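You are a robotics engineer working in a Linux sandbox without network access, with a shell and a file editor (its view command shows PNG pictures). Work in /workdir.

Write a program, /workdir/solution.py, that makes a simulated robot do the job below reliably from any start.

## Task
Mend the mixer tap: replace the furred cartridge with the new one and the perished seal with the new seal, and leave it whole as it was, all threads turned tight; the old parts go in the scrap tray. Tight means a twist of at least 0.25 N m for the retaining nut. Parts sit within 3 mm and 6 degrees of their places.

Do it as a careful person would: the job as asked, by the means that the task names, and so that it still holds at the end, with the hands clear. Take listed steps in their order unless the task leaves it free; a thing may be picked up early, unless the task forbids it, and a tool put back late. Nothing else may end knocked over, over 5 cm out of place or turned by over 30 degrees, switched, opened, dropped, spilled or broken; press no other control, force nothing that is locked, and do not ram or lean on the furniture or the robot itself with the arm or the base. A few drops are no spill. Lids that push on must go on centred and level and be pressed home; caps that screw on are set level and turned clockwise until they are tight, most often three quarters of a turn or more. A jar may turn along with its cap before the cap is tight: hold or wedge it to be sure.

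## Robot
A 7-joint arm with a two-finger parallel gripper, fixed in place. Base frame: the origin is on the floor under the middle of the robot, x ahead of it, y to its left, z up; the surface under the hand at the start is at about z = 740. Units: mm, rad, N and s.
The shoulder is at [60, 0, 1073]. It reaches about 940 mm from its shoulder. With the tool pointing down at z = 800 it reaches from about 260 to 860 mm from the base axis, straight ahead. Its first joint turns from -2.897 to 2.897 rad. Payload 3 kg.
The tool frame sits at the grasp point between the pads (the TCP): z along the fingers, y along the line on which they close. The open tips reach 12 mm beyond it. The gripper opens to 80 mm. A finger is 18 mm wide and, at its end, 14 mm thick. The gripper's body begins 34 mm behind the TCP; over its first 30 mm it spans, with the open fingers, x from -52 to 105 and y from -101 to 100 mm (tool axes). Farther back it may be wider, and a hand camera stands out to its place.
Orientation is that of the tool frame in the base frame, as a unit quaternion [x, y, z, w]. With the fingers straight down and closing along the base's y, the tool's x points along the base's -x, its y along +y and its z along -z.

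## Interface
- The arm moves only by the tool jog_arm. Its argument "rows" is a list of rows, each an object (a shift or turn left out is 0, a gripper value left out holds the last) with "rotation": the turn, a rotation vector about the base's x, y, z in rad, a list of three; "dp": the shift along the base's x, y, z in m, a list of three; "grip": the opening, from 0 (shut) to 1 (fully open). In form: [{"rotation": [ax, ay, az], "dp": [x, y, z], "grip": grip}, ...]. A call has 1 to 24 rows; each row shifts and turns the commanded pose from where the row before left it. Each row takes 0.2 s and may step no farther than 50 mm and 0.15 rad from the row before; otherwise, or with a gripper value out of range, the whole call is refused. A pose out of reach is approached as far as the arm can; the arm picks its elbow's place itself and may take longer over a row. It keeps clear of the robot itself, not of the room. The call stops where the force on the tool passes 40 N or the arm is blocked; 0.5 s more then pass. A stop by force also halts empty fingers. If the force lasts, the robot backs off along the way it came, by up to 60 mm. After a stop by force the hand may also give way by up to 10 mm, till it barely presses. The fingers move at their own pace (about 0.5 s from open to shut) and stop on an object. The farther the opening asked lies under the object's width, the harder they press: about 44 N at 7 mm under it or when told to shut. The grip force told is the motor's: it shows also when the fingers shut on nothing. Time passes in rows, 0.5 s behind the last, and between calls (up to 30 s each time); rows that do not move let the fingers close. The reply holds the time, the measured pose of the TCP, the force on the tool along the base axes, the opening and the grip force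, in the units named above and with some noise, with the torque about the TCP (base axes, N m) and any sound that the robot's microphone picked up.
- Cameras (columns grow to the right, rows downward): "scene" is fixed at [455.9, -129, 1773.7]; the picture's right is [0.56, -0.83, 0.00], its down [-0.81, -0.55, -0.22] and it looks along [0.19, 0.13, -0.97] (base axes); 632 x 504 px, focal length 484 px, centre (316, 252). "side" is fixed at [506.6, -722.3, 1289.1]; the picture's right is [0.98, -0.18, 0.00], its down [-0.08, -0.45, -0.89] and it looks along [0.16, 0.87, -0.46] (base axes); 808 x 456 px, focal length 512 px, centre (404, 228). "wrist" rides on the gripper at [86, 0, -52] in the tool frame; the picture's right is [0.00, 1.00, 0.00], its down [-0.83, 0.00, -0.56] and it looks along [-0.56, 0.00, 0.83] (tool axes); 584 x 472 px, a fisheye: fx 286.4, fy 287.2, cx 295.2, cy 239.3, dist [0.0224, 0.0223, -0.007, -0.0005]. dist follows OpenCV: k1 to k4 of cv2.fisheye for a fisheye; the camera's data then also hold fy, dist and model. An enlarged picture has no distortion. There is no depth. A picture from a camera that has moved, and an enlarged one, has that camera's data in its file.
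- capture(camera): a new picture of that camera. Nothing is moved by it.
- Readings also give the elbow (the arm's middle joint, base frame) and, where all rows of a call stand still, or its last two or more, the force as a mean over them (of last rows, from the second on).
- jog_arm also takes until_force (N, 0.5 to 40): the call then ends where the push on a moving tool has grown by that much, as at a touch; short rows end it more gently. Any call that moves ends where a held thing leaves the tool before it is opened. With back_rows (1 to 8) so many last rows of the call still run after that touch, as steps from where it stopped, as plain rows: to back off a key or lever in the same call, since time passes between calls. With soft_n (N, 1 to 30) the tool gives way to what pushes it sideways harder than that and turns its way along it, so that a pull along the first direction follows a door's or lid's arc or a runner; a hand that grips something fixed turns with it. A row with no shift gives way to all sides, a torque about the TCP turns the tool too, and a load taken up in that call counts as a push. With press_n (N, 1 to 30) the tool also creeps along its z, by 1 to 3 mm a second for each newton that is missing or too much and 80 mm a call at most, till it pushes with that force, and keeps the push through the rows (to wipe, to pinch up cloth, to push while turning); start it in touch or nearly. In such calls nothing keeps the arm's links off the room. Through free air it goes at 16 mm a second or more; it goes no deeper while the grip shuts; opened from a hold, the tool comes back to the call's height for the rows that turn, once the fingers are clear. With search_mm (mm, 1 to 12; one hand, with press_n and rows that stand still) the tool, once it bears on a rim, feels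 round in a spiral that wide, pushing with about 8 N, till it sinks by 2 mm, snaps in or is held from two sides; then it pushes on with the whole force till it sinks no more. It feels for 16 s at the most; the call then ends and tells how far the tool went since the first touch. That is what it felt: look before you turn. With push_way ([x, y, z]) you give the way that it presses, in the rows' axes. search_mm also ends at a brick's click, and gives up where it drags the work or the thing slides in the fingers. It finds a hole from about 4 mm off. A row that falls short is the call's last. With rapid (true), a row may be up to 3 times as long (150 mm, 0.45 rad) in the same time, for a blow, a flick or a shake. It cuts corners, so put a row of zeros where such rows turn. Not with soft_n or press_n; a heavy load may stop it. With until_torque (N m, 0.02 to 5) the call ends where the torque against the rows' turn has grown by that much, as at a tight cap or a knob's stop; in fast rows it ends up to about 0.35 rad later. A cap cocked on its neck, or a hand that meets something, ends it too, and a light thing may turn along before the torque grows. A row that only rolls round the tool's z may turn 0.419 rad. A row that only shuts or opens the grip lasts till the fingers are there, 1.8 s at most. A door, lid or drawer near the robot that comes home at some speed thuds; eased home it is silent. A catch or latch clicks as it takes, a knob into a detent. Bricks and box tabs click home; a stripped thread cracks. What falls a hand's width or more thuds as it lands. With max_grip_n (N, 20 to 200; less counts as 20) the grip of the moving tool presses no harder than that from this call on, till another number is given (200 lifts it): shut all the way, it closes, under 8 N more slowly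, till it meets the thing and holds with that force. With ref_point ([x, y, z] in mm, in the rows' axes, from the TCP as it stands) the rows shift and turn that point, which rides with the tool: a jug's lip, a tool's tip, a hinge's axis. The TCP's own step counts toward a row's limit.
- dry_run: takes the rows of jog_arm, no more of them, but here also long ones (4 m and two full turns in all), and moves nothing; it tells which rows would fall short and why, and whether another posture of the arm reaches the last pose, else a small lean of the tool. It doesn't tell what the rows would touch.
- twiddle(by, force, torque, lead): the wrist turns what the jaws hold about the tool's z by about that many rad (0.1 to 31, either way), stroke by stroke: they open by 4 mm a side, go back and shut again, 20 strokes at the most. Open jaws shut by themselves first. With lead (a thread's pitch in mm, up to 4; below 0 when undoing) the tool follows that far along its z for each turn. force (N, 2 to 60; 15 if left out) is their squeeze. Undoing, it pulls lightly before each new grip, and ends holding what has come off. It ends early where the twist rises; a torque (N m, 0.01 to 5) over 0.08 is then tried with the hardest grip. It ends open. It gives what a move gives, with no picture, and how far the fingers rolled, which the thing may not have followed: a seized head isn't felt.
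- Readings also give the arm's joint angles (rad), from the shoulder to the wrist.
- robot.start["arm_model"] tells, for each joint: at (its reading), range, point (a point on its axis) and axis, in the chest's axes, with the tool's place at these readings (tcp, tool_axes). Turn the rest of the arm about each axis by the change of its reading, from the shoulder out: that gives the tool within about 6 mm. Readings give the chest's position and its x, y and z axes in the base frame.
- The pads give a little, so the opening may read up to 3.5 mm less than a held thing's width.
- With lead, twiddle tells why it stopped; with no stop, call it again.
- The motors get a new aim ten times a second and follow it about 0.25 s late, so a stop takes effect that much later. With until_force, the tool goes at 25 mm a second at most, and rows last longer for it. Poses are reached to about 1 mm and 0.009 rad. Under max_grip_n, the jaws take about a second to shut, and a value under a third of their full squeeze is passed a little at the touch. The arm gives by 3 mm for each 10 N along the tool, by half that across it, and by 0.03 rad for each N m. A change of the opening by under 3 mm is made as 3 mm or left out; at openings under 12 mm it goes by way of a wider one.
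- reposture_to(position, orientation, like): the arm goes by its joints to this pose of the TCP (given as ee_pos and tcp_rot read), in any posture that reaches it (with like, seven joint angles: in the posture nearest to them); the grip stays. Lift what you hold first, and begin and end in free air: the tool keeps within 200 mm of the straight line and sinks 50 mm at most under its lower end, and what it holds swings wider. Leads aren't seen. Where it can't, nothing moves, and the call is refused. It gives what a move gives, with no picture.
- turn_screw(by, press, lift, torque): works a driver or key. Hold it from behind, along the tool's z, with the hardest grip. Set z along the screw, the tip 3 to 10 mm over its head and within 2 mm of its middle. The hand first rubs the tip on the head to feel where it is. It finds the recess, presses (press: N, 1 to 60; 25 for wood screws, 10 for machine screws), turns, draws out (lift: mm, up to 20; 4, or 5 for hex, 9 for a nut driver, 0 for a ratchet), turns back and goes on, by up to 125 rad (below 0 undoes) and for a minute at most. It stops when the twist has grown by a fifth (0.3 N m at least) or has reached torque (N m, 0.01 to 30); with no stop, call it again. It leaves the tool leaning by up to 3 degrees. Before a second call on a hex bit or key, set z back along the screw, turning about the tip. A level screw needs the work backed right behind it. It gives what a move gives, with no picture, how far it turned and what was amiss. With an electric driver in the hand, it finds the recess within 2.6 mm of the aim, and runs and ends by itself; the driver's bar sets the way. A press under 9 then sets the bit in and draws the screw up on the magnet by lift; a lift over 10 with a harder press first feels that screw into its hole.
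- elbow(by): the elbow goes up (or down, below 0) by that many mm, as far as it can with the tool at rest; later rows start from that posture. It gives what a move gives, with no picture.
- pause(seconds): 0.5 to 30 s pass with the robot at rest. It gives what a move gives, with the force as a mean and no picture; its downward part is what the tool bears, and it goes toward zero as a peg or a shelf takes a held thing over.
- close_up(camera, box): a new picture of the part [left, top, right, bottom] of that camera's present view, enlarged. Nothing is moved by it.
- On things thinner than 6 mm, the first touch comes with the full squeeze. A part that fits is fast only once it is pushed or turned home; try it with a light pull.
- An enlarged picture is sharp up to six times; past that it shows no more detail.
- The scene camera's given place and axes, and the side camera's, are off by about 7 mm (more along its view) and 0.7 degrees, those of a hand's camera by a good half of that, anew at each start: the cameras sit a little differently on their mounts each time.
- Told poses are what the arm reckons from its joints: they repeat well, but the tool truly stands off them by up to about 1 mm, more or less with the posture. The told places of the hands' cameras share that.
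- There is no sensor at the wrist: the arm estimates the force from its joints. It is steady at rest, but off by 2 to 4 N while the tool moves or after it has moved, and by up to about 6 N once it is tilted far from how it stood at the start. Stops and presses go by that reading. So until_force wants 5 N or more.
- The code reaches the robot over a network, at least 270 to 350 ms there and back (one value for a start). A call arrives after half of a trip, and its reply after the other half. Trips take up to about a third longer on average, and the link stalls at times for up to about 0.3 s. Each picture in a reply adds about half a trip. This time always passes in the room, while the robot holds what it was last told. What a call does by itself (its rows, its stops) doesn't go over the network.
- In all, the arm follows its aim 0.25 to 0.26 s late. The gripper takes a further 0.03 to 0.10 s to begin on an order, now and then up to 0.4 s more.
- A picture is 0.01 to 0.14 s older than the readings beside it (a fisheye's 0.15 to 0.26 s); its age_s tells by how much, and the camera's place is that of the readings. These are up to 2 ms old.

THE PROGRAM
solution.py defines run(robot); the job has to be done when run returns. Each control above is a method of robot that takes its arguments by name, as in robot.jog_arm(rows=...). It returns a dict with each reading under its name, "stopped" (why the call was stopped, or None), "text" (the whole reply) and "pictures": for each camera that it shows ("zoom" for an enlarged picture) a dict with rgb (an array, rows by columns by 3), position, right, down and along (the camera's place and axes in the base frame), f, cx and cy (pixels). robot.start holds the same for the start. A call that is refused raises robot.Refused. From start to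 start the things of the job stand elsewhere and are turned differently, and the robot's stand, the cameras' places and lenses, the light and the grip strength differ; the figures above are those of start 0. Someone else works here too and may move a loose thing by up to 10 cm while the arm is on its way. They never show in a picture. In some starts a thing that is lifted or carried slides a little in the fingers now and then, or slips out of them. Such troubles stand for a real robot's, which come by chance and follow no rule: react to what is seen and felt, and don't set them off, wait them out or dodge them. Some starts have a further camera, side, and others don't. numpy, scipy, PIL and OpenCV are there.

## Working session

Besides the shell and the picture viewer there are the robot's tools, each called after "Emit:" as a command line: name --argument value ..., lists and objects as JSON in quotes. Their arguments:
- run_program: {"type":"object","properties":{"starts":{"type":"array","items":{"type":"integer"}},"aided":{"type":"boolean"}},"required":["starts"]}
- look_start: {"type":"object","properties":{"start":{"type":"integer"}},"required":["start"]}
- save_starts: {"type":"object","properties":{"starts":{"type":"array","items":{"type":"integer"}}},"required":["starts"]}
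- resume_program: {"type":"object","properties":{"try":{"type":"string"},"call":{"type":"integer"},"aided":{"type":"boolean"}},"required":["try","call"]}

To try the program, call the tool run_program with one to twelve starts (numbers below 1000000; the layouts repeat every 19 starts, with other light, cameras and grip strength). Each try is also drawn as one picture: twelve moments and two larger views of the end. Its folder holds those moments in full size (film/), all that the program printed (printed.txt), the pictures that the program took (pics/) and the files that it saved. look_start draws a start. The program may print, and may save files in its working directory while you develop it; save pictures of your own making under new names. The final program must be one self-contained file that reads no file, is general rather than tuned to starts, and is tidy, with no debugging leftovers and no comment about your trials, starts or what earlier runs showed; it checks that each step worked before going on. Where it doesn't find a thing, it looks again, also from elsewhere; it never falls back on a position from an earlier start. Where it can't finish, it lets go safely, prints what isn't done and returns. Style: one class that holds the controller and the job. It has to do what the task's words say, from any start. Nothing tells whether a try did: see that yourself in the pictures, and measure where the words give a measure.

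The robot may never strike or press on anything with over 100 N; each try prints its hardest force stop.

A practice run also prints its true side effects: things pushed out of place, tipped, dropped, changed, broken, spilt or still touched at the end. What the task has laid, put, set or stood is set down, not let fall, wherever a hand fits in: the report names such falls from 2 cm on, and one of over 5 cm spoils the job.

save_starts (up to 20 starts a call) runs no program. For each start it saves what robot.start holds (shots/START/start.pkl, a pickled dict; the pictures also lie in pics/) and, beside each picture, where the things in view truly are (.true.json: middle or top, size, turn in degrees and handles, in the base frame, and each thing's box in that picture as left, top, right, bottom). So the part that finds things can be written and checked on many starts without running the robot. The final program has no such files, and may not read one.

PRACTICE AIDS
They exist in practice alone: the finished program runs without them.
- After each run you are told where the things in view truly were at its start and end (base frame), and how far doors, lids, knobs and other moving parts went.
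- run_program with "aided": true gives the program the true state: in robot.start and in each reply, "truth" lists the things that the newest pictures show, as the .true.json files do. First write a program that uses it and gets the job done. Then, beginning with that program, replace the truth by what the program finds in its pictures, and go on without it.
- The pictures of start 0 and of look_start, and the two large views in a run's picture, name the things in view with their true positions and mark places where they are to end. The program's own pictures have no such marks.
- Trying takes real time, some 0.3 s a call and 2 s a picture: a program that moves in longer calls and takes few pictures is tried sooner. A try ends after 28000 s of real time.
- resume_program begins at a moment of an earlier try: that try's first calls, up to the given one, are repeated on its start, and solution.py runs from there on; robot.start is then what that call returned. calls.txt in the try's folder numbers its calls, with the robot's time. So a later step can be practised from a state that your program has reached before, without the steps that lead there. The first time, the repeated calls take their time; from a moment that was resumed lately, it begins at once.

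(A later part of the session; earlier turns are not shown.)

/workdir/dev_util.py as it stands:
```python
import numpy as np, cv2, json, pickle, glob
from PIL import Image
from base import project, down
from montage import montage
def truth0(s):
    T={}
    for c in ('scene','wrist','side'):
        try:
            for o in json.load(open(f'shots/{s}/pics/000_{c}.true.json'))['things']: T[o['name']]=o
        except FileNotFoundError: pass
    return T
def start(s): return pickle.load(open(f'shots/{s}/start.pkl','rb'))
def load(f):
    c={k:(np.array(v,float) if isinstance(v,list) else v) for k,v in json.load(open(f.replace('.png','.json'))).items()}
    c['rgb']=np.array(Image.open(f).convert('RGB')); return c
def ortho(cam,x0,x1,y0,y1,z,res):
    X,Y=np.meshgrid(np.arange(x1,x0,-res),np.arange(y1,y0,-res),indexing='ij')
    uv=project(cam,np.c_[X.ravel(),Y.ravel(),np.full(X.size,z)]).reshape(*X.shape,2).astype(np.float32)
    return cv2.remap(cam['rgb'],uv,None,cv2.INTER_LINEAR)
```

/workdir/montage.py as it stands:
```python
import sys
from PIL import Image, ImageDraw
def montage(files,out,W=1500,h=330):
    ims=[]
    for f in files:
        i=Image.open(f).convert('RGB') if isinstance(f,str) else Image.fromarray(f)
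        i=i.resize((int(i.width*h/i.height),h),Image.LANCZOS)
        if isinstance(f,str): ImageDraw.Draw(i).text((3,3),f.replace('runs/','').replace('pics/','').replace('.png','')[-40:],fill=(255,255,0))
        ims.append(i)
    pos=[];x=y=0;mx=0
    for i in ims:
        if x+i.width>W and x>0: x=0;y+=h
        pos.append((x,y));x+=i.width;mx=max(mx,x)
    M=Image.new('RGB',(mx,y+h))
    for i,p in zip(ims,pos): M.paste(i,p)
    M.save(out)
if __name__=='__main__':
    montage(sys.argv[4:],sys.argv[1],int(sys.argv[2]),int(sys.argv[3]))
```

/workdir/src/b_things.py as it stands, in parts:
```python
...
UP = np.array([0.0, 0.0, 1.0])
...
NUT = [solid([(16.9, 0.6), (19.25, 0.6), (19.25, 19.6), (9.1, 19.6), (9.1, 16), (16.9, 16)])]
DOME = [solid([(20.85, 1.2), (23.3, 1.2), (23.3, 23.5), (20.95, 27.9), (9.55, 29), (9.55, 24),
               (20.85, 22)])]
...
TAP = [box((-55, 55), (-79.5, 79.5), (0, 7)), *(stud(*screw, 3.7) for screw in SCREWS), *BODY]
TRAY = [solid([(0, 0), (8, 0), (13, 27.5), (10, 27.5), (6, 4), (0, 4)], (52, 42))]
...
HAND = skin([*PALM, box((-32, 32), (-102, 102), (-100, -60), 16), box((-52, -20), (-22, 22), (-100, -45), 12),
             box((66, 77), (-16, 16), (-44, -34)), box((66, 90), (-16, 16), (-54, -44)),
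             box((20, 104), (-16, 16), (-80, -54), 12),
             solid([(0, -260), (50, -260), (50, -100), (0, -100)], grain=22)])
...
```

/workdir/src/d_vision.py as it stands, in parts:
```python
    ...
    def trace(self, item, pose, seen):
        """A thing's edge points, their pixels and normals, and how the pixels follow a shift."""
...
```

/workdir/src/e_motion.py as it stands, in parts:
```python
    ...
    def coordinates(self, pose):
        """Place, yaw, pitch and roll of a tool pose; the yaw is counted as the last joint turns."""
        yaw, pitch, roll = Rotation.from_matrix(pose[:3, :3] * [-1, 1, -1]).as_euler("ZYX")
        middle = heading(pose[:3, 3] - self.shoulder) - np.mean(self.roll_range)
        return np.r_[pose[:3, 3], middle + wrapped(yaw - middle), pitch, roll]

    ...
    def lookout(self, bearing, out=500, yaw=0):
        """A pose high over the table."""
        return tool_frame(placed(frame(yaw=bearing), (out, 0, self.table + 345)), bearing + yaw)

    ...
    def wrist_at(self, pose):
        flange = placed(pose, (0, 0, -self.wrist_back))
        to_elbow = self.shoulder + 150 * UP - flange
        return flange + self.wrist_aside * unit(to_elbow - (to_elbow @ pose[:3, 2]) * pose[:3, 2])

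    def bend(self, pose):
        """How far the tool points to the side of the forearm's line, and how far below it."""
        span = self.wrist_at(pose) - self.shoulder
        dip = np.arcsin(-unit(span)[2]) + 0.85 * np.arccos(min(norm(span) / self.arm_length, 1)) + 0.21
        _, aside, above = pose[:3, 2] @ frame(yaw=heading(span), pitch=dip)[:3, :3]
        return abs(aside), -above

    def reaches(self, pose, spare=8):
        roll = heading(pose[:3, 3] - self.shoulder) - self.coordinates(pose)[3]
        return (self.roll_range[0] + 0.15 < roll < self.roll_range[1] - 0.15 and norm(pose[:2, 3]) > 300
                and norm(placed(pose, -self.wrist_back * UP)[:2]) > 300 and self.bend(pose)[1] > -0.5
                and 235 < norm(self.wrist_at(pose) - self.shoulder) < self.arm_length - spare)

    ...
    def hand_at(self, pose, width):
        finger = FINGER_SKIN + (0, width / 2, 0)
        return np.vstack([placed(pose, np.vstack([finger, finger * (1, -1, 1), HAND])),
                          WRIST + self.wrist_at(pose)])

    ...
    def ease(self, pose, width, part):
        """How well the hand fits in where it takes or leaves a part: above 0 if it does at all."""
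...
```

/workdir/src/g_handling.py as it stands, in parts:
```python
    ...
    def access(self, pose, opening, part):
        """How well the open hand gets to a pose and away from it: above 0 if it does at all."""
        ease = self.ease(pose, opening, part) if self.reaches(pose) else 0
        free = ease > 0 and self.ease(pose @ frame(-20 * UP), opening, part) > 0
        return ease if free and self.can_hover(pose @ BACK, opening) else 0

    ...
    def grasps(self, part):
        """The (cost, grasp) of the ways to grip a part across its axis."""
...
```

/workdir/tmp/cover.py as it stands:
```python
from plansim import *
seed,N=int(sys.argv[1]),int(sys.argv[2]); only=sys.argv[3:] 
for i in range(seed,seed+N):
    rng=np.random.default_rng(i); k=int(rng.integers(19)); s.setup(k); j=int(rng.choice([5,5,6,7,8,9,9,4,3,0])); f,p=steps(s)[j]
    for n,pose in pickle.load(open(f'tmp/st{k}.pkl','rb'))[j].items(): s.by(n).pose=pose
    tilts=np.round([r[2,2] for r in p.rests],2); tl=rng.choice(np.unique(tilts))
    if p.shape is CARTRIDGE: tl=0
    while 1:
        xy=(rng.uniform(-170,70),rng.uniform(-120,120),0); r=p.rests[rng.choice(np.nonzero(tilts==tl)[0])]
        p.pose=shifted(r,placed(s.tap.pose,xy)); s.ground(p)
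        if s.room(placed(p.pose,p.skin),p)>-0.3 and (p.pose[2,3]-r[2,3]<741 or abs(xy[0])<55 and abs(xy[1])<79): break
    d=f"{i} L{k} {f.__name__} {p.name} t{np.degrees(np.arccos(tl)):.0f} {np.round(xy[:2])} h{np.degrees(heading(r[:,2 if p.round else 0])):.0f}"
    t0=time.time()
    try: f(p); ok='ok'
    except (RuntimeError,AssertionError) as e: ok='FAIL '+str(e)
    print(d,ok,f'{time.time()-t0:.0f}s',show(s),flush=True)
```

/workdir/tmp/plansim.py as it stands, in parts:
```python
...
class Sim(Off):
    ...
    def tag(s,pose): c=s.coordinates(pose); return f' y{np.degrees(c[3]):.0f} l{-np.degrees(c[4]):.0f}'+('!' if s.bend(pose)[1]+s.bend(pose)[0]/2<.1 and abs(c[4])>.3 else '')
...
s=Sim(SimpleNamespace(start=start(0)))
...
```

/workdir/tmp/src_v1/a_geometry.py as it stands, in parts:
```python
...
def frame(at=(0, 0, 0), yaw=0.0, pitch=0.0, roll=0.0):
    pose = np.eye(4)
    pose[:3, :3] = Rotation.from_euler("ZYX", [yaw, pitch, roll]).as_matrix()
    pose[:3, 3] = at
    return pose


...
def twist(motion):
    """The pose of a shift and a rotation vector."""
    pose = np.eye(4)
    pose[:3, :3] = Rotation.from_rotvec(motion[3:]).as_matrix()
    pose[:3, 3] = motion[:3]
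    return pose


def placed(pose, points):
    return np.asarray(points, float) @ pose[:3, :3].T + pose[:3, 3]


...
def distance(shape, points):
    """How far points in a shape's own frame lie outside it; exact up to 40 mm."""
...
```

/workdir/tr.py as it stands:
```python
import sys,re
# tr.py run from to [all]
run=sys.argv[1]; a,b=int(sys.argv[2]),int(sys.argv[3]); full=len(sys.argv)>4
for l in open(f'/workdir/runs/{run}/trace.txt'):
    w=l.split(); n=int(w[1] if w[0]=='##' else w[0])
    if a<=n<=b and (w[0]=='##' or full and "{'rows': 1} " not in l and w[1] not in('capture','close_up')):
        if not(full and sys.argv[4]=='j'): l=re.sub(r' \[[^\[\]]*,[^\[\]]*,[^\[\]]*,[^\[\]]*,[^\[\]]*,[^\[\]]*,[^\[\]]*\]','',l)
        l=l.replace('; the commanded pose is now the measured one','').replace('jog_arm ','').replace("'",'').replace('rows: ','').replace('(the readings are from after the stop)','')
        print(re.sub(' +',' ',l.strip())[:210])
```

```bash
cd /workdir && python3 tr.py 025_start23 212 232 a | tail -22; grep -h " TW " runs/025_*/trace.txt | cut -c1-220; python3 - <<'E'
import glob,collections
for f in sorted(glob.glob('runs/02[1-5]_*/calls.txt')):
    L=[l.split() for l in open(f)]; d=[round(float(L[i][1])-float(L[i-1][1])) for i in range(len(L)) if L[i][3]=='twiddle']
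    print(f[5:-10],d,end='; ')
E
```

```text
220 {10, until_force: 7} 580.6 [466.8, -29.2, 758.0] [0.8, 0.9, 0.7] 58.1
221 {3} 582.2 [466.7, -29.2, 757.6] [0.9, 1.0, 0.4] 38.4
222 {4} 583.9 [466.5, -29.4, 762.3] [0.6, 0.5, -1.1] 38.4
223 {3} 585.5 [466.5, -29.2, 790.9] [0.5, -0.1, -0.7] 0.0 stopped in row 3: the held thing left the tool
## 223 102 SETBACK the retaining nut slipped out of the fingers
224 {3} 587.1 [466.5, -29.2, 790.8] [0.7, 0.0, -0.8] 12.2
225 {12} 590.9 [539.4, -30.5, 970.1] [-0.3, 0.8, -1.2] 12.2
## 225 103 SETBACK there is no clear way for the hand
226 {5} 593.0 [539.2, -28.2, 969.9] [-0.8, 0.3, -0.3] 12.2
## 226 103 SETBACK there is no clear way for the hand
227 {5} 595.1 [539.7, -27.1, 970.0] [-0.5, -0.2, -0.3] 12.2
## 227 103 SETBACK there is no clear way for the hand
228 {5} 597.1 [539.5, -26.6, 969.9] [0.1, 0.5, -0.1] 12.2
## 228 103 SETBACK there is no clear way for the hand
229 {5} 599.2 [539.4, -26.6, 969.9] [0.0, 0.5, -0.1] 12.2
## 229 104 SETBACK there is no clear way for the hand
230 {5} 601.4 [539.9, -25.8, 969.8] [-0.2, 0.1, 0.0] 12.2
## 230 104 SETBACK there is no clear way for the hand
231 {5} 603.4 [539.9, -25.8, 969.8] [-0.3, 0.1, 0.0] 12.2
## 231 104 SETBACK there is no clear way for the hand
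232 {7} 605.9 [499.0, -24.1, 1084.4] [-0.5, -0.7, -0.8] 12.2
## 232 104 END 605.9
## 88 0 TW -25 286.8 [687.4, -10.5, 882.1] [-0.1, 0.3, -0.8] 58.1 {'fingers rolled': -16.406}  [688.0, -10.0, 874.0] 131.0 0
## 89 0 TW -25 304.5 [687.9, -10.4, 887.2] [0.5, 0.4, -1.4] 38.4 {'fingers rolled': -3.142} it has come off its thread and is still held [688.0, -10.0, 879.0] -49.0 0
## 85 0 TW -25 265.8 [737.7, 139.7, 881.3] [0.4, 0.4, 0.6] 58.1 {'fingers rolled': -16.406}  [738.0, 140.0, 874.0] 129.0 0
## 86 0 TW -25 283.5 [738.2, 139.8, 886.4] [0.3, 0.6, -0.8] 38.2 {'fingers rolled': -3.142} it has come off its thread and is still held [738.0, 140.0, 879.0] -51.0 1
## 223 0 TW 25 636.3 [738.1, 139.9, 880.5] [-0.7, 0.4, 1.1] 58.5 {'fingers rolled': 17.628}  [738.0, 140.0, 870.0] 160.0 0
## 224 0 TW 25 672.5 [738.3, 139.9, 881.3] [-0.2, 0.0, 0.9] 59.3 {'fingers rolled': 2.286} the twist at the wrist rose to the torque asked for [738.0, 140.0, 870.0] 71.0 0
## 85 0 TW -25 273.2 [688.2, 40.2, 881.2] [0.6, 0.0, -0.3] 58.4 {'fingers rolled': -16.406}  [688.0, 40.0, 874.0] 130.0 0
## 86 0 TW -25 291.1 [686.9, 39.7, 886.4] [0.6, -0.4, -0.1] 38.2 {'fingers rolled': -3.142} it has come off its thread and is still held [688.0, 40.0, 879.0] -50.0 1
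## 239 0 TW 25 667.5 [688.1, 39.4, 877.2] [-0.9, -1.2, -0.3] 58.2 {'fingers rolled': 17.977}  [688.0, 40.0, 870.0] 131.0 0
## 240 0 TW 25 716.3 [688.2, 39.3, 877.6] [-1.1, -1.0, -0.8] 58.4 {'fingers rolled': 3.648} the twist at the wrist rose to the torque asked for [688.0, 40.0, 870.0] 60.0 0
## 91 0 TW -25 273.2 [688.4, 39.7, 882.5] [1.3, -0.7, 0.0] 58.3 {'fingers rolled': -16.581}  [688.0, 40.0, 874.0] 139.0 0
## 92 0 TW -25 290.5 [687.5, 39.0, 887.7] [-0.2, 0.0, -1.6] 38.4 {'fingers rolled': -2.967} it has come off its thread and is still held [688.0, 40.0, 879.0] -51.0 0
## 226 0 TW 25 625.2 [688.1, 39.6, 880.0] [0.0, 0.8, 0.3] 58.3 {'fingers rolled': 17.977}  [688.0, 40.0, 870.0] 139.0 0
## 227 0 TW 25 684.8 [688.1, 39.6, 879.8] [-1.0, -0.9, -0.1] 58.3 {'fingers rolled': 9.425} the twist at the wrist rose to the torque asked for [688.0, 40.0, 870.0] 67.0 0
## 88 0 TW -25 265.5 [787.8, 89.7, 881.9] [-0.1, 0.3, -0.7] 58.4 {'fingers rolled': -16.406}  [788.0, 90.0, 874.0] 130.0 0
## 89 0 TW -25 283.1 [788.9, 90.2, 887.7] [0.5, 1.1, -0.4] 38.3 {'fingers rolled': -3.142} it has come off its thread and is still held [788.0, 90.0, 880.0] -50.0 1
## 225 0 TW 25 621.1 [787.9, 89.7, 877.0] [-0.1, 0.6, -0.5] 58.4 {'fingers rolled': 17.628}  [788.0, 90.0, 870.0] 161.0 0
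## 226 0 TW 25 646.8 [788.2, 89.9, 876.7] [0.2, 1.2, 0.3] 58.4 {'fingers rolled': 2.164} the twist at the wrist rose to the torque asked for [788.0, 90.0, 870.0] 74.0 0
021_start0 [69, 17, 64, 38]; 021_start14 [66, 17, 62, 24]; 021_start2 [68, 18, 66, 25]; 021_start5 [66, 18, 64, 24]; 022_start1 [67, 18, 65, 37]; 022_start10 [68, 17, 65, 24]; 022_start11 [68, 17, 64, 24]; 022_start12 [69, 17]; 022_start13 [68, 18, 66, 60]; 022_start15 [74, 18, 64, 25]; 022_start3 [67, 17, 66, 68, 25]; 022_start4 [68, 18, 62, 33]; 022_start6 [69, 18, 65, 62]; 022_start7 [67, 18, 65, 33]; 022_start8 [66, 18, 63, 15, 71, 31, 64, 22]; 022_start9 [68, 18, 65, 69]; 023_start10 [68, 18, 64, 34]; 023_start12 [69, 18, 62, 26]; 023_start15 [67, 17, 65, 24]; 023_start16 [68, 17, 64, 32]; 023_start17 [66, 18, 62, 29, 66, 69, 22]; 023_start18 [71, 18, 65, 23]; 023_start4 [68, 18, 63, 44]; 023_start7 []; 024_start19 [68, 18, 63, 25]; 024_start20 [65, 17, 64, 36]; 024_start21 [67, 18, 64, 36]; 024_start22 [68, 17, 64, 35]; 024_start23 [68, 18]; 024_start24 [69, 18, 65, 27]; 024_start25 [68, 18, 64, 68, 75, 70, 45, 66, 71, 59, 66, 13]; 024_start26 [66, 17, 65, 47]; 024_start27 [67, 66, 60, 66, 62, 43, 65, 72, 13]; 024_start28 [68, 17, 65, 70, 50]; 024_start29 [68, 18, 63, 25]; 024_start30 [68, 18, 64, 67, 71, 67]; 025_start23 [67, 18]; 025_start25 [68, 18, 64, 36]; 025_start26 [67, 18, 65, 49]; 025_start27 [68, 17, 64, 60]; 025_start30 [67, 18, 64, 26]; 
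```

```bash
cd /workdir && cat > solution.py <<'E'
import numpy as np
def run(robot):
    def show(tag,r):
        c=robot.capture(camera='wrist'); T={t['name']:t for t in c['truth']}; n=T.get('retaining nut',{}); k=T.get('new cartridge') or T.get('furred cartridge',{})
        print(tag,r['ee_pos'],r['contact_force'],r['torque'],r['gripper_width'],r['finger_force'],round(r['joint angles'][6],2),r.get('fingers rolled'),r.get('heard'),(r.get('stopped') or '')[:50],'| nut',n.get('centre'),n.get('yaw'),n.get('tilt'),k.get('yaw'))
    show('start',robot.start)
    for i in range(3):
        r=robot.twiddle(by=1.5,force=30,lead=1.5,torque=0.5); show('tw',r)
    print(r['text'])
    show('shut',robot.jog_arm(rows=[{'grip':0},{'dp':[0,0,0]},{'dp':[0,0,0]}]))
    for i in range(8):
        show('roll',robot.jog_arm(rows=[{'rotation':[0,0,-0.012]},{'dp':[0,0,0]},{'dp':[0,0,0]}]))
E
```

```text
(no output)
```

Emit:
resume_program --try "024_start25" --call 222 --aided true

```text
start 25: the program ran to its end; ended at 757 s after 25 calls; force stops 0; side effects: mx nut is still touched; picture: runs/026_start25/film.png
truly, at the start (base frame, mm): new cartridge middle [642.0, -250.0, 776.0], turned -114.0 degrees; new seal middle [629.0, -142.0, 765.0], turned -81.0 degrees; trim dome middle [738.0, 140.0, 873.0], turned -90.0 degrees; mixer handle middle [709.0, 140.0, 902.0], turned -90.0 degrees; scrap top [805.0, 388.0, 744.0], turned -74.0 degrees
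truly, at the end (base frame, mm): new cartridge middle [738.0, 139.0, 870.0], turned -113.0 degrees; new seal middle [738.0, 139.0, 872.0], turned -79.0 degrees; retaining nut middle [738.0, 140.0, 870.0], turned 66.0 degrees; trim dome middle [517.0, 220.0, 755.0], turned -90.0 degrees; mixer handle middle [618.0, 339.0, 747.0], turned -90.0 degrees; furred cartridge middle [816.0, 355.0, 780.0], turned -74.0 degrees; perished seal middle [786.0, 382.0, 746.0], turned -74.0 degrees; scrap top [805.0, 388.0, 744.0], turned -74.0 degrees; tap leaflet middle [971.0, 68.0, 873.0], turned -100.0 degrees; scrap tray middle [805.0, 388.0, 754.0], turned -74.0 degrees; spares block middle [625.0, -114.0, 753.0], turned -81.0 degrees
start [738.0, 138.9, 880.6] [-0.1, -0.2, 1.0] [0.08, -0.05, 0.01] 58.5 0.1 1.97 15.708 None  | nut [738.0, 140.0, 870.0] 67.0 0 -113.0
tw [737.9, 138.8, 881.0] [-0.5, 0.5, 0.4] [0.06, 0.05, 0.07] 58.1 0.1 1.42 1.501 None  | nut [738.0, 140.0, 870.0] 67.0 0 -113.0
tw [738.3, 139.6, 881.5] [-0.4, 0.9, 0.1] [0.02, -0.01, 0.15] 58.5 0.1 1.83 1.501 None  | nut [738.0, 140.0, 870.0] 67.0 0 -113.0
tw [738.5, 139.5, 881.9] [-0.3, -0.3, 0.8] [0.12, -0.02, 0.06] 57.3 0.1 1.26 1.501 None  | nut [738.0, 140.0, 870.0] 67.0 0 -113.0
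clock: 739.8
ee_pos: [738.5, 139.5, 881.9]
tcp_rot: [0.543, 0.84, 0.003, -0.01]
contact_force: [-0.3, -0.3, 0.8]
mean force: [0.01, -0.15, 0.55]
torque: [0.12, -0.02, 0.06]
gripper_width: 57.3
finger_force: 0.1
joint angles: [0.337, 0.667, -0.164, 1.606, 0.152, 0.89, 1.258]
elbow: [309.0, 73.1, 1271.1]
chest position: [0.0, -0.0, 1073.0]
chest axes: [[1.0, 0.0, 0.0], [0.0, 1.0, 0.0], [0.0, 0.0, 1.0]]
fingers rolled: 1.501
strokes: 2
shut [738.5, 139.5, 881.8] [1.5, 0.2, 0.6] [0.17, -0.17, 0.12] 37.1 38.8 1.26 None None  | nut [738.0, 140.0, 870.0] 67.0 0 -113.0
roll [738.5, 139.6, 881.7] [-1.8, -0.5, 0.7] [0.29, -0.39, 0.0] 37.1 38.4 1.27 None None  | nut [738.0, 140.0, 870.0] 67.0 0 -113.0
roll [738.4, 139.6, 881.6] [-3.1, -0.3, 2.7] [0.06, 0.08, 0.12] 37.1 38.0 1.28 None None  | nut [738.0, 140.0, 870.0] 67.0 0 -113.0
roll [738.4, 139.6, 881.6] [-3.4, -0.6, 2.8] [0.14, -0.2, 0.16] 37.1 38.6 1.29 None None  | nut [738.0, 140.0, 870.0] 67.0 0 -113.0
roll [738.4, 139.7, 881.5] [-1.4, -0.8, 0.8] [0.25, -0.42, 0.24] 37.1 38.1 1.29 None None  | nut [738.0, 140.0, 870.0] 67.0 0 -113.0
roll [738.4, 139.7, 881.5] [-2.6, -0.9, 1.6] [0.22, -0.41, 0.29] 37.1 38.4 1.31 None None  | nut [738.0, 140.0, 870.0] 67.0 0 -113.0
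roll [738.4, 139.7, 881.5] [0.8, -0.9, 0.7] [0.23, -0.42, 0.41] 37.1 38.4 1.32 None None  | nut [738.0, 140.0, 870.0] 67.0 0 -113.0
roll [738.4, 139.7, 881.6] [2.0, -0.8, 0.5] [0.11, 0.14, 0.42] 37.1 38.8 1.33 None None  | nut [738.0, 140.0, 870.0] 66.0 0 -113.0
roll [738.4, 139.7, 881.6] [2.5, -0.6, 1.0] [0.09, -0.01, 0.47] 37.1 38.1 1.33 None None  | nut [738.0, 140.0, 870.0] 66.0 0 -113.0
```

```bash
cd /workdir && cat > solution.py <<'E'
import numpy as np
def run(robot):
    S={'dp':[0,0,0]}
    def show(tag,r):
        c=robot.capture(camera='wrist'); T={t['name']:t for t in c['truth']}; n=T.get('retaining nut',{})
        print(tag,r['contact_force'],r['torque'][2],c['torque'][2],r['gripper_width'],round(r['joint angles'][6],2),r.get('fingers rolled',''),r.get('heard',''),(r.get('stopped') or '')[:70],'| nut',n.get('yaw'))
    show('start',robot.start)
    r=robot.twiddle(by=6,force=30,lead=1.5); show('tw',r)
    print([robot.jog_arm(rows=[S])['torque'][2] for i in range(8)],[robot.pause(seconds=2)['torque'][2] for i in range(5)])
    show('shut',robot.jog_arm(rows=[{'grip':0},S,S]))
    for i in range(7):
        show('roll',robot.jog_arm(rows=[{'rotation':[0,0,-0.015]}]*12,until_torque=0.45))
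    print([robot.jog_arm(rows=[S])['torque'][2] for i in range(8)])
    show('open',robot.jog_arm(rows=[{'grip':0.7},S,S]))
    print([robot.jog_arm(rows=[S])['torque'][2] for i in range(8)])
E
```

```text
(no output)
```

Emit:
resume_program --try "024_start25" --call 221 --aided true

```text
start 25: the program crashed; ended at 612 s after 1 calls; force stops 0; side effects: none; picture: runs/027_start25/film.png
truly, at the start (base frame, mm): new cartridge middle [642.0, -250.0, 776.0], turned -114.0 degrees; new seal middle [629.0, -142.0, 765.0], turned -81.0 degrees; trim dome middle [738.0, 140.0, 873.0], turned -90.0 degrees; mixer handle middle [709.0, 140.0, 902.0], turned -90.0 degrees; scrap top [805.0, 388.0, 744.0], turned -74.0 degrees
truly, at the end (base frame, mm): new cartridge middle [738.0, 139.0, 870.0], turned -113.0 degrees; new seal middle [738.0, 139.0, 872.0], turned -78.0 degrees; retaining nut middle [738.0, 140.0, 870.0], turned 157.0 degrees; trim dome middle [517.0, 220.0, 755.0], turned -90.0 degrees; mixer handle middle [618.0, 339.0, 747.0], turned -90.0 degrees; furred cartridge middle [816.0, 355.0, 780.0], turned -74.0 degrees; perished seal middle [786.0, 382.0, 746.0], turned -74.0 degrees; scrap top [805.0, 388.0, 744.0], turned -74.0 degrees; tap leaflet middle [971.0, 68.0, 873.0], turned -100.0 degrees; scrap tray middle [805.0, 388.0, 754.0], turned -74.0 degrees; spares block middle [625.0, -114.0, 753.0], turned -81.0 degrees
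Traceback (most recent call last):
  File "solution.py", line 7, in run
    show('start',robot.start)
    ~~~~^^^^^^^^^^^^^^^^^^^^^
  File "solution.py", line 6, in show
    print(tag,r['contact_force'],r['torque'][2],c['torque'][2],r['gripper_width'],round(r['joint angles'][6],2),r.get('fingers rolled',''),r.get('heard',''),(r.get('stopped') or '')[:70],'| nut',n.get('yaw'))
                                                ~^^^^^^^^^^
KeyError: 'torque'
```

```bash
cd /workdir && sed -i "s/c\['torque'\]\[2\],//" solution.py
```

```text
(no output)
```

Emit:
resume_program --try "024_start25" --call 221 --aided true

```text
start 25: the program ran to its end; ended at 701 s after 50 calls; force stops 0; side effects: none; picture: runs/028_start25/film.png
truly, at the start (base frame, mm): new cartridge middle [642.0, -250.0, 776.0], turned -114.0 degrees; new seal middle [629.0, -142.0, 765.0], turned -81.0 degrees; trim dome middle [738.0, 140.0, 873.0], turned -90.0 degrees; mixer handle middle [709.0, 140.0, 902.0], turned -90.0 degrees; scrap top [805.0, 388.0, 744.0], turned -74.0 degrees
truly, at the end (base frame, mm): new cartridge middle [738.0, 139.0, 870.0], turned -113.0 degrees; retaining nut middle [738.0, 140.0, 870.0], turned 69.0 degrees; trim dome middle [517.0, 220.0, 755.0], turned -90.0 degrees; mixer handle middle [618.0, 339.0, 747.0], turned -90.0 degrees; furred cartridge middle [816.0, 355.0, 780.0], turned -74.0 degrees; perished seal middle [786.0, 382.0, 746.0], turned -74.0 degrees; scrap top [805.0, 388.0, 744.0], turned -74.0 degrees; tap leaflet middle [971.0, 68.0, 873.0], turned -100.0 degrees; scrap tray middle [805.0, 388.0, 754.0], turned -74.0 degrees; spares block middle [625.0, -114.0, 753.0], turned -81.0 degrees
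start [-0.2, 0.0, 1.6] 0.12 58.5 1.98 17.628   | nut 157.0
tw [-0.8, 0.4, 1.8] 0.02 58.1 -0.26 1.745  it turns too hard, or the strokes slip, at about 0.54 N m | nut 74.0
[0.02, 0.01, 0.01, 0.03, 0.02, 0.01, 0.03, 0.03] [0.02, 0.03, 0.03, 0.02, 0.03]
shut [1.3, 0.8, 1.7] -0.07 37.1 -0.26    | nut 74.0
roll [0.9, 0.3, 0.2] 0.02 37.1 -0.2   stopped in row 7: the torque grew by the amount asked; the commanded p | nut 71.0
roll [0.3, -0.1, 0.0] -0.11 37.1 -0.19   stopped in row 3: the torque grew by the amount asked; the commanded p | nut 71.0
roll [1.0, -0.4, 0.2] 0.04 37.1 -0.18   stopped in row 3: the torque grew by the amount asked; the commanded p | nut 71.0
roll [-1.4, -0.3, 0.3] 0.1 37.1 -0.18   stopped in row 3: the torque grew by the amount asked; the commanded p | nut 71.0
roll [0.2, -0.7, 0.2] -0.06 37.1 -0.17   stopped in row 3: the torque grew by the amount asked; the commanded p | nut 70.0
roll [-2.7, -0.3, 1.1] -0.01 37.1 -0.16   stopped in row 4: the torque grew by the amount asked; the commanded p | nut 70.0
roll [-2.4, -0.6, 1.3] -0.07 37.1 -0.16   stopped in row 3: the torque grew by the amount asked; the commanded p | nut 69.0
[0.06, 0.11, 0.19, 0.21, -0.01, 0.05, 0.13, 0.05]
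open [-1.5, -0.4, 0.5] 0.08 56.2 -0.16    | nut 69.0
[0.08, 0.1, 0.1, 0.09, 0.09, 0.1, 0.09, 0.09]
```

```bash
cd /workdir && cat > solution.py <<'E'
import numpy as np
def run(robot):
    S={'dp':[0,0,0]}
    def show(r):
        c=robot.capture(camera='wrist'); T={t['name']:t for t in c['truth']}; n=T.get('retaining nut',{})
        print((r['torque'][2],round(r['joint angles'][6],2),n.get('yaw')),r.get('heard',''),(r.get('stopped') or '')[:40],end=' ')
    r=robot.twiddle(by=1.0,force=30,lead=1.5); show(r)
    show(robot.jog_arm(rows=[{'grip':0},S,S]))
    for t in (0.1,0.2,0.3): show(robot.jog_arm(rows=[{'rotation':[0,0,-0.015]}]*5,until_torque=t))
    print()
    for i in range(34):
        r=robot.jog_arm(rows=[{'rotation':[0,0,-0.02]},S]); show(r)
        if r['torque'][2]>0.8: break
    show(robot.jog_arm(rows=[{'grip':0.7},S,S]))
E
```

```text
(no output)
```

Emit:
resume_program --try "024_start25" --call 221 --aided true

```text
start 25: the program ran to its end; ended at 694 s after 80 calls; force stops 0; side effects: none; picture: runs/029_start25/film.png
truly, at the start (base frame, mm): new cartridge middle [642.0, -250.0, 776.0], turned -114.0 degrees; new seal middle [629.0, -142.0, 765.0], turned -81.0 degrees; trim dome middle [738.0, 140.0, 873.0], turned -90.0 degrees; mixer handle middle [709.0, 140.0, 902.0], turned -90.0 degrees; scrap top [805.0, 388.0, 744.0], turned -74.0 degrees
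truly, at the end (base frame, mm): new cartridge middle [738.0, 139.0, 870.0], turned -114.0 degrees; retaining nut middle [738.0, 140.0, 870.0], turned 75.0 degrees; trim dome middle [517.0, 220.0, 755.0], turned -90.0 degrees; mixer handle middle [618.0, 339.0, 747.0], turned -90.0 degrees; furred cartridge middle [816.0, 355.0, 780.0], turned -74.0 degrees; perished seal middle [786.0, 382.0, 746.0], turned -74.0 degrees; scrap top [805.0, 388.0, 744.0], turned -74.0 degrees; tap leaflet middle [971.0, 68.0, 873.0], turned -100.0 degrees; scrap tray middle [805.0, 388.0, 754.0], turned -74.0 degrees; spares block middle [625.0, -114.0, 753.0], turned -81.0 degrees
(0.08, 1.92, 99.0)   (0.05, 1.92, 99.0)   (0.14, 1.98, 95.0)  stopped in row 5: the torque grew by the (0.09, 2.05, 91.0)   (0.19, 2.07, 87.0)   
(0.17, 2.07, 86.0)   (0.26, 2.07, 85.0)   (0.18, 2.07, 83.0)   (0.18, 2.06, 82.0)   (0.34, 2.07, 81.0)   (0.2, 2.06, 80.0)   (0.29, 2.06, 79.0)   (0.32, 2.07, 78.0)   (0.31, 2.06, 77.0)   (0.31, 2.06, 76.0)   (0.42, 2.06, 76.0)   (0.45, 2.06, 75.0)   (0.4, 2.06, 75.0)   (0.42, 2.06, 74.0)   (0.44, 2.06, 74.0)   (0.28, 2.06, 74.0)   (0.32, 2.07, 74.0)   (0.17, 2.07, 74.0)   (0.13, 2.07, 74.0)   (-0.08, 2.08, 74.0)   (-0.02, 2.08, 74.0)   (-0.04, 2.08, 74.0)   (0.01, 2.08, 74.0)   (0.06, 2.08, 74.0)   (-0.01, 2.08, 74.0)   (-0.04, 2.08, 74.0)   (0.0, 2.08, 74.0)   (-0.01, 2.08, 74.0)   (-0.05, 2.08, 75.0)   (0.0, 2.08, 75.0)   (-0.01, 2.08, 75.0)   (-0.06, 2.08, 75.0)   (0.01, 2.08, 75.0)   (-0.03, 2.08, 75.0)   (0.13, 2.08, 75.0)
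```

```bash
cd /workdir && cat > solution.py <<'E'
import numpy as np
def run(robot):
    def show(tag,r):
        c=robot.capture(camera='wrist'); T={t['name']:t for t in c['truth']}; n=T.get('retaining nut',{})
        print(tag,r['ee_pos'],r['tcp_rot'],r.get('contact_force'),r.get('torque'),r['gripper_width'],r['finger_force'],round(r['joint angles'][6],2),r.get('fingers rolled'),r.get('heard'),(r.get('stopped') or '')[:70],'| nut',n.get('centre'),n.get('yaw'),n.get('tilt'))
    show('start',robot.start)
    for i in range(3):
        r=robot.twiddle(by=-3,force=40,lead=-1.5); show('tw',r)
    for i in range(2):
        r=robot.twiddle(by=-3,force=60,lead=-1.5); show('tw60',r)
E
```

```text
(no output)
```

Emit:
resume_program --try "024_start27" --call 89 --aided true

```text
start 27: the program ran to its end; ended at 452 s after 11 calls; force stops 1, the hardest at 40 N; side effects: none; picture: runs/030_start27/film.png
truly, at the start (base frame, mm): new cartridge middle [503.0, -7.0, 776.0], turned -5.0 degrees; new seal middle [633.0, -157.0, 765.0], turned -99.0 degrees; trim dome middle [688.0, 40.0, 873.0], turned -90.0 degrees; mixer handle middle [659.0, 40.0, 902.0], turned -90.0 degrees; scrap top [600.0, 290.0, 744.0], turned -106.0 degrees; spares block middle [638.0, -129.0, 753.0], turned -99.0 degrees
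truly, at the end (base frame, mm): new cartridge middle [503.0, -7.0, 776.0], turned -5.0 degrees; new seal middle [633.0, -157.0, 765.0], turned -99.0 degrees; retaining nut middle [688.0, 40.0, 874.0], turned -48.0 degrees; trim dome middle [490.0, -142.0, 755.0], turned -90.0 degrees; mixer handle middle [446.0, 137.0, 747.0], turned -91.0 degrees; furred cartridge middle [688.0, 40.0, 870.0], turned -90.0 degrees; scrap top [600.0, 290.0, 744.0], turned -106.0 degrees; tap leaflet middle [891.0, -53.0, 873.0], turned -106.0 degrees; spares block middle [638.0, -129.0, 753.0], turned -99.0 degrees; scrap tray middle [600.0, 290.0, 754.0], turned -106.0 degrees
start [688.3, 39.5, 885.8] [0.192, 0.981, -0.001, -0.004] [-1.4, 0.5, -0.2] [0.02, 0.06, 0.18] 58.0 0.2 0.44 -8.36 None  | nut [688.0, 40.0, 874.0] -48.0 0
tw [687.4, 40.2, 886.0] [0.962, -0.274, -0.005, 0.001] [0.1, -0.1, 0.4] [-0.1, 0.12, -0.01] 58.3 0.2 -2.31 -3.002 None  | nut [688.0, 40.0, 874.0] -48.0 0
tw [686.1, 38.6, 886.2] [0.986, 0.169, -0.005, -0.001] [0.3, 1.1, -0.3] [-0.07, 0.29, -0.04] 56.7 0.0 -3.13 -3.002 None  | nut [688.0, 40.0, 874.0] -48.0 0
tw [688.1, 39.0, 886.5] [-0.696, 0.718, 0.004, -0.002] [-1.0, 1.6, -0.7] [-0.28, 0.15, 0.14] 37.5 35.8 -1.35 -0.017 None the force on the tool passed its limit at 40 N (the readings are from  | nut [688.0, 40.0, 874.0] -51.0 0
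tw60 [688.2, 39.5, 886.7] [0.964, -0.267, 0.0, 0.002] [-0.3, 0.5, -0.1] [-0.21, 0.23, 0.03] 57.4 0.0 -2.32 -3.002 None  | nut [688.0, 40.0, 874.0] -48.0 0
tw60 [686.9, 39.3, 889.0] [0.984, 0.177, 0.001, 0.002] [-0.1, 0.2, 0.1] [-0.02, 0.05, 0.03] 56.7 0.0 -3.14 -3.002 None  | nut [688.0, 40.0, 874.0] -48.0 0
```

```bash
cd /workdir && cat > solution.py <<'E'
import numpy as np
def run(robot):
    S={'dp':[0,0,0]}
    def show(tag,r):
        c=robot.capture(camera='wrist'); T={t['name']:t for t in c['truth']}; n=T.get('retaining nut',{})
        print(tag,r['ee_pos'],r.get('contact_force'),r.get('torque'),r['gripper_width'],r['finger_force'],r.get('fingers rolled'),r.get('heard'),(r.get('stopped') or '')[:50],'| nut',n.get('centre'),n.get('yaw'),n.get('tilt'))
    show('down',robot.jog_arm(rows=[{'dp':[0,0,-0.003]},S]))
    show('shut',robot.jog_arm(rows=[{'grip':0},S,S]))
    for i in range(7):
        show('up',robot.jog_arm(rows=[{'dp':[0,0,0.0012]},S],until_force=20))
E
```

```text
(no output)
```

Emit:
resume_program --try "024_start27" --call 89 --aided true

```text
start 27: the program ran to its end; ended at 337 s after 18 calls; force stops 0; side effects: mx nut is still touched; picture: runs/031_start27/film.png
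truly, at the start (base frame, mm): new cartridge middle [503.0, -7.0, 776.0], turned -5.0 degrees; new seal middle [633.0, -157.0, 765.0], turned -99.0 degrees; trim dome middle [688.0, 40.0, 873.0], turned -90.0 degrees; mixer handle middle [659.0, 40.0, 902.0], turned -90.0 degrees; scrap top [600.0, 290.0, 744.0], turned -106.0 degrees; spares block middle [638.0, -129.0, 753.0], turned -99.0 degrees
truly, at the end (base frame, mm): new cartridge middle [503.0, -7.0, 776.0], turned -5.0 degrees; new seal middle [633.0, -157.0, 765.0], turned -99.0 degrees; retaining nut middle [688.0, 40.0, 882.0], turned -48.0 degrees; trim dome middle [490.0, -142.0, 755.0], turned -90.0 degrees; mixer handle middle [446.0, 137.0, 747.0], turned -91.0 degrees; furred cartridge middle [688.0, 40.0, 870.0], turned -90.0 degrees; scrap top [600.0, 290.0, 744.0], turned -106.0 degrees; tap leaflet middle [891.0, -53.0, 873.0], turned -106.0 degrees; spares block middle [638.0, -129.0, 753.0], turned -99.0 degrees; scrap tray middle [600.0, 290.0, 754.0], turned -106.0 degrees
down [688.4, 39.3, 883.0] [0.6, 0.5, 0.1] [0.08, 0.17, -0.01] 58.0 0.1 None None  | nut [688.0, 40.0, 874.0] -48.0 0
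shut [688.4, 39.4, 883.0] [0.0, 0.5, 0.0] [0.07, 0.15, 0.01] 38.1 35.5 None None  | nut [688.0, 40.0, 874.0] -48.0 0
up [688.4, 39.4, 883.0] [0.6, 0.7, -2.2] [0.07, 0.15, 0.03] 38.1 36.1 None None  | nut [688.0, 40.0, 874.0] -48.0 0
up [688.2, 39.6, 885.1] [-0.1, -0.4, -1.8] [0.15, 0.14, -0.04] 38.1 36.2 None None  | nut [688.0, 40.0, 876.0] -48.0 0
up [688.3, 39.4, 886.1] [-1.5, -0.2, -1.1] [0.15, 0.08, 0.0] 38.1 36.2 None None  | nut [688.0, 40.0, 877.0] -48.0 0
up [687.9, 39.4, 887.3] [-0.7, -0.8, -2.3] [0.11, 0.1, -0.01] 38.1 35.5 None None  | nut [688.0, 40.0, 878.0] -48.0 0
up [688.1, 39.4, 888.4] [-0.2, 0.0, -0.9] [0.02, 0.15, 0.02] 38.1 36.3 None None  | nut [688.0, 40.0, 880.0] -48.0 0
up [688.1, 39.2, 889.6] [0.0, -0.2, -0.6] [0.1, 0.14, 0.02] 38.1 35.8 None None  | nut [688.0, 40.0, 881.0] -48.0 0
up [688.2, 39.4, 890.6] [0.1, -0.1, -1.7] [0.09, 0.25, -0.07] 38.1 35.4 None None  | nut [688.0, 40.0, 882.0] -48.0 0
```

```bash
cd /workdir && cat runs/02[1-5]_*/printed.txt | grep -o "the .* slipped out\|missed the .*" | sort | uniq -c; python3 - <<'E'
import re,glob
for f in sorted(glob.glob('runs/02[1-5]_*/trace.txt')):
    L=open(f).read().splitlines(); last=None
    for i,l in enumerate(L):
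        if ' take ' in l and l.startswith('##'): last=i
        if l.startswith('##') and ' hold ' in l:
            v=[float(x) for x in re.findall(r'\[([^\]]*)\]',l)[-1].split()]
            if abs(v[2])>4 and '021' not in f and '022' not in f: print(f[5:16],'slide',re.sub(' +',' ',l)[3:140])
        if 'left the tool' in l:
            print(f[5:16],'SLIP',L[last].split()[4:6],[x for x in L[last:i+1] if not x.startswith('##')].__len__(),re.findall(r'\[[^\]]*\]',l)[0],re.search(r'row \d+',l)[0])
E
cat > tmp/k.py <<'E'
from off import *
print(start(0)['arm_model']); print(m.shoulder,m.arm_length,m.wrist_back,m.wrist_aside)
for o in (330,350,380,420,500): p=m.lookout(0,o); print(o,m.reaches(p),m.bend(p),norm(m.wrist_at(p)-m.shoulder))
E
python3 tmp/k.py
```

```text
      3 missed the retaining nut.
      2 missed the trim dome.
      1 the furred cartridge slipped out
      2 the handle slipped out
      2 the new seal slipped out
      9 the retaining nut slipped out
022_start1/ SLIP ['retaining', 'nut'] 12 [650.6, 194.6, 780.7] row 4
022_start12 SLIP ['new', 'cartridge'] 32 [473.4, -130.9, 822.7] row 4
022_start15 SLIP ['handle', '[577.4'] 7 [663.8, 64.5, 868.0] row 13
022_start8/ SLIP ['retaining', 'nut'] 21 [686.7, 39.2, 910.1] row 3
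023_start15 SLIP ['retaining', 'nut'] 11 [620.0, 198.9, 846.6] row 4
023_start15 slide 247 103 hold retaining nut [737.9 141.5 918.5] tilt 2 ERR [-1.1 1.5 0.5] 1 0.83 [0. 0.2 4.4]
023_start17 SLIP ['retaining', 'nut'] 8 [688.2, 40.6, 899.3] row 5
023_start17 SLIP ['furred', 'cartridge'] 7 [690.6, 93.2, 878.5] row 9
023_start7/ SLIP ['handle', '[658.9'] 7 [578.0, 91.2, 882.8] row 14
025_start23 SLIP ['new', 'seal'] 7 [671.8, -135.7, 902.7] row 18
025_start23 SLIP ['retaining', 'nut'] 6 [466.5, -29.2, 790.9] row 3
025_start26 SLIP ['new', 'seal'] 7 [549.7, -204.4, 830.4] row 3
{'at': [0.07679, -0.35605, 0.00367, 2.39808, 0.00175, 1.09938, 0.07906], 'range': [[-2.86234, 2.86234], [-1.72788, 1.72788], [-2.86234, 2.86234], [0.10472, 3.03687], [-2.86234, 2.86234], [-0.57596, 3.12414], [-3.64774, 2.07694]], 'point': [[60.0, 0.0, 0.0], [60.0, 0.0, 0.0], [-49.8, -8.5, 296.2], [27.3, -2.2, 324.9], [405.6, 28.1, 224.1], [405.6, 28.1, 224.1], [493.4, 35.1, 117.1]], 'axis': [[0.0, 0.0, 1.0], [-0.0768, 0.997, 0.0], [-0.3475, -0.0268, 0.9373], [-0.0802, 0.9968, -0.0013], [0.8881, 0.0709, -0.4541], [-0.0794, 0.9968, 0.0003], [0.0, 0.0003, -1.0]], 'slides': [False, False, False, False, False, False, False], 'tcp': [493.4, 35.1, 17.1], 'tool_axes': [[-1.0, -0.0004, 0.0], [-0.0004, 1.0, 0.0003], [0.0, 0.0003, -1.0]]}
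[  59.9   -0.1 1072.9] 719.2186938230287 207.0021 88.07369158951833
330 True (np.float64(3.8564229395477856e-20), np.float64(0.948769284362302)) 284.8496338724971
350 True (np.float64(4.221464068902384e-20), np.float64(0.9372691131796976)) 298.02745926931425
380 True (np.float64(3.825825490120297e-20), np.float64(0.9219765525401512)) 319.1268482401482
420 True (np.float64(3.4008518520589213e-20), np.float64(0.9064138294235666)) 349.29078179385937
500 True (np.float64(2.782655686283688e-20), np.float64(0.8933025164824653)) 414.6423278398413
```

```bash
cd /workdir && cat > tmp/dbg.py <<'E'
import sys,collections; cases=sys.argv[1:]
src=open('tmp/cover.py').read().replace("try: f(p); ok='ok'","try: ok=''")
for case in cases:
    sys.argv=[0,case,1]; exec(src)
    C=collections.Counter(); good=[]; R=[]
    for c,g in sorted(s.grasps(p),key=lambda e:e[0]):
        hand=placed(inv(p.pose),s.hand_at(g.pose,g.width+3))
        r='self' if distance(p.shape,hand).min()<=.3 else 'reach' if not s.reaches(g.pose) else 'ease' if s.ease(g.pose,g.opening,p)<=0 else 'ease20' if s.ease(g.pose@frame(-20*UP),g.opening,p)<=0 else 'hover' if s.access(g.pose,g.opening,p)<=0 else 'ok'
        C[r]+=1
        if r=='ok': good.append(g)
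        if r in('ease','reach'): R.append((s.room(s.hand_at(g.pose,g.opening),p),r,g))
    print('  ',dict(C),[s.tag(g.pose) for g in good[::max(1,len(good)//6)]])
    for room,r,g in sorted(R,key=lambda e:-e[0])[:1]:
        P=s.hand_at(g.pose,g.opening); D=[(distance(t.shape,placed(inv(t.pose),P)),t) for t in s.things if t is not p and t.pose is not None]; dd,t=min(D,key=lambda e:e[0].min())
        print('  ',round(room,1),r,s.tag(g.pose),t.name,placed(inv(g.pose),P[dd.argmin()]))
E
python3 tmp/dbg.py 108 88 94 9 14 17 20 28 49 78 81 90 44 48 41 77
```

```text
108 L0 scrap perished seal t0 [-86. -62.] h0  0s 
   {'ease': 504, 'reach': 72} []
   -2.0 ease  y-90 l-0 tap [-8.  32.8  7.6]
88 L9 fit new seal t0 [-1. 45.] h0  0s 
   {'ease': 430, 'reach': 194} []
   -1.0 ease  y-90 l32 scrap tray [ 91.3  16.  -62.7]
94 L0 fit new seal t0 [19. 53.] h0  0s 
   {'ease': 460, 'reach': 164} []
   0.0 ease  y-75 l32 tap [ 9.  24.8 12. ]
9 L8 scrap perished seal t0 [-101.   25.] h0  0s 
   {'ease': 466, 'reach': 110} []
   -4.2 ease  y-90 l32 tap [-52.  -10.5 -67. ]
14 L2 scrap perished seal t0 [-83.  49.] h0  0s 
   {'ease': 498, 'reach': 78} []
   -1.0 ease  y165 l-37! tap [ 32.   38.8 -73.3]
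17 L14 scrap perished seal t0 [-131.   14.] h0  0s 
   {'ease': 504, 'reach': 72} []
   2.0 ease  y-60 l32! tap [-52.   0. -56.]
20 L16 fit new seal t0 [-45. -22.] h0  0s 
   {'ease': 486, 'reach': 138} []
   -8.0 ease  y60 l37 tap [-32.   54.4 -73.3]
28 L12 scrap perished seal t0 [42. 64.] h0  0s 
   {'reach': 404, 'ease': 220} []
   0.2 reach  y15 l-5 tap [ -8.  -23.7  12. ]
49 L0 fit retaining nut t0 [-76.  30.] h0  0s 
   {'ease': 806, 'reach': 202} []
   -1.2 ease  y-90 l37 tap [ 9.  30.2 12. ]
78 L13 fit trim dome t180 [-81.  17.] h0  0s 
   {'ease': 882, 'reach': 174} []
   -7.5 reach  y225 l-15 tap [ 32.7  16.  -80. ]
81 L1 fit trim dome t180 [49. 27.] h0  0s 
   {'ease': 834, 'reach': 366} []
   0.0 ease  y180 l29 leaflet [ 56.8   0.  -80. ]
90 L12 fit retaining nut t180 [-46. -20.] h0  0s 
   {'ease': 798, 'reach': 306} []
   -8.8 ease  y60 l33 tap [-32.   54.4 -73.3]
44 L12 fit new cartridge t90 [-89.  43.] h56  0s 
   {'ease': 142, 'reach': 180, 'self': 20} []
   -7.2 reach  y236 l-20 tap [ 32.   23.3 -86.7]
48 L2 fit retaining nut t90 [-47.  47.] h-160  0s 
   {'ease': 62, 'reach': 36} []
   -7.5 reach  y200 l-58! tap [  32.    23.3 -100. ]
41 L12 take_off handle t14 [-89. -17.] h-56  0s 
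   {'ease': 222, 'self': 28} []
   -5.5 ease  y124 l5 tap [  45.   -21.7 -100. ]
77 L1 scrap furred cartridge t90 [-111.  -40.] h-169  0s 
   {'ease': 264, 'self': 20, 'reach': 58} []
   3.0 ease  y11 l26! trim dome [ 67. -16. -34.]
```

```bash
cd /workdir && sed -n '200,232p' runs/024_start23/calls.txt | tr '\n' ';'; cat > solution.py <<'E'
import numpy as np
def run(robot):
    r=robot.start; print({k:r[k] for k in ('ee_pos','tcp_rot','gripper_width','stopped','contact_force') if k in r})
    c=robot.capture(camera='wrist'); print([(t['name'],t.get('centre'),t.get('tilt')) for t in c['truth'] if 'nut' in t['name']])
E
```

```text
200 511.7 s jog_arm;201 512.0 s close_up;202 516.5 s jog_arm;203 518.5 s jog_arm;204 521.5 s jog_arm;205 523.1 s jog_arm;206 524.8 s jog_arm;207 526.3 s jog_arm;208 529.5 s jog_arm;209 531.1 s jog_arm;210 534.7 s jog_arm;211 535.8 s jog_arm;212 536.1 s capture;213 540.2 s jog_arm;214 541.2 s jog_arm;215 541.6 s close_up;216 547.7 s jog_arm;217 548.7 s jog_arm;218 549.1 s close_up;219 555.2 s dry_run;220 555.6 s dry_run;221 557.3 s jog_arm;222 559.8 s jog_arm;223 563.1 s jog_arm;224 565.1 s jog_arm;225 568.2 s jog_arm;226 569.2 s jog_arm;227 569.5 s close_up;228 580.6 s jog_arm;229 581.6 s jog_arm;230 581.9 s close_up;231 593.4 s jog_arm;232 594.4 s jog_arm;
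```

Emit:
resume_program --try "024_start23" --call 223 --aided true

```text
start 23: the program ran to its end; ended at 564 s after 1 calls; force stops 0; side effects: none; picture: runs/032_start23/film.png
truly, at the start (base frame, mm): new cartridge middle [719.0, -292.0, 776.0], turned 151.0 degrees; new seal middle [649.0, -326.0, 765.0], turned -82.0 degrees; trim dome middle [688.0, -10.0, 873.0], turned -90.0 degrees; mixer handle middle [659.0, -10.0, 902.0], turned -90.0 degrees; scrap top [631.0, 232.0, 744.0], turned -78.0 degrees
truly, at the end (base frame, mm): new cartridge middle [687.0, -10.0, 870.0], turned 151.0 degrees; new seal middle [687.0, -10.0, 872.0], turned -81.0 degrees; retaining nut middle [571.0, 23.0, 750.0], turned 6.0 degrees; trim dome middle [489.0, 90.0, 755.0], turned -90.0 degrees; mixer handle middle [507.0, -149.0, 747.0], turned -90.0 degrees; furred cartridge middle [628.0, 247.0, 780.0], turned -78.0 degrees; perished seal middle [638.0, 213.0, 746.0], turned -138.0 degrees; scrap top [631.0, 232.0, 744.0], turned -78.0 degrees; scrap tray middle [631.0, 232.0, 754.0], turned -78.0 degrees; spares block middle [645.0, -297.0, 753.0], turned -82.0 degrees; tap leaflet middle [899.0, -99.0, 873.0], turned -85.0 degrees
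{'ee_pos': [570.8, 27.3, 765.4], 'tcp_rot': [0.579, 0.753, -0.191, 0.248], 'gripper_width': 58.1, 'stopped': "stopped in row 11: the force on the tool changed by as much as was asked; the commanded pose now lies on the row's line, as far along as the tool got", 'contact_force': [-0.4, 0.1, 0.1]}
[('retaining nut', [571.0, 23.0, 750.0], 0)]
```

```bash
cd /workdir && cat > tmp/k.py <<'E'
from off import *
pose=twist(np.r_[570.8, 27.3, 765.4,Rotation.from_quat([0.579, 0.753, -0.191, 0.248]).as_rotvec()])
print(np.degrees(m.coordinates(pose)[3:]))
P=m.hand_at(pose,58); i=P[:,2].argsort()
print('lowest hand',placed(pose,HAND)[:,2].min(),HAND[placed(pose,HAND)[:,2].argmin()],'cam',placed(pose,(86,0,-52)))
for n,sh,p in (('tap',TAP,frame((688,-10,740))),('tray',TRAY,frame((631,232,740),np.radians(-78))),('dome',DOME,frame((489,90,740))),('nut',NUT,frame((571,23,740)))):
    d=distance(sh,placed(inv(p),P)); print(n,d.min(),placed(inv(pose),P[d.argmin()]),P[d.argmin()])
E
python3 tmp/k.py; ls runs/032_start23/film | tail -3
```

```text
[-75.1 -36.5  -0. ]
lowest hand 746.9531330137418 [ 77.  15. -34.] cam [545.1 124.  756.1]
tap 2.25 [-52.   0. -45.] [574.7  12.8 832.5]
tray 37.263420401246044 [103.  16. -80.] [552.8 157.4 768.5]
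dome 23.70258424729253 [ 24.  -60.2 -34. ] [502.5  50.  778.5]
nut 8.75 [  0.  -29.    7.6] [543.9  15.5 759.3]
09_399s.png
10_492s.png
11_564s.png
```

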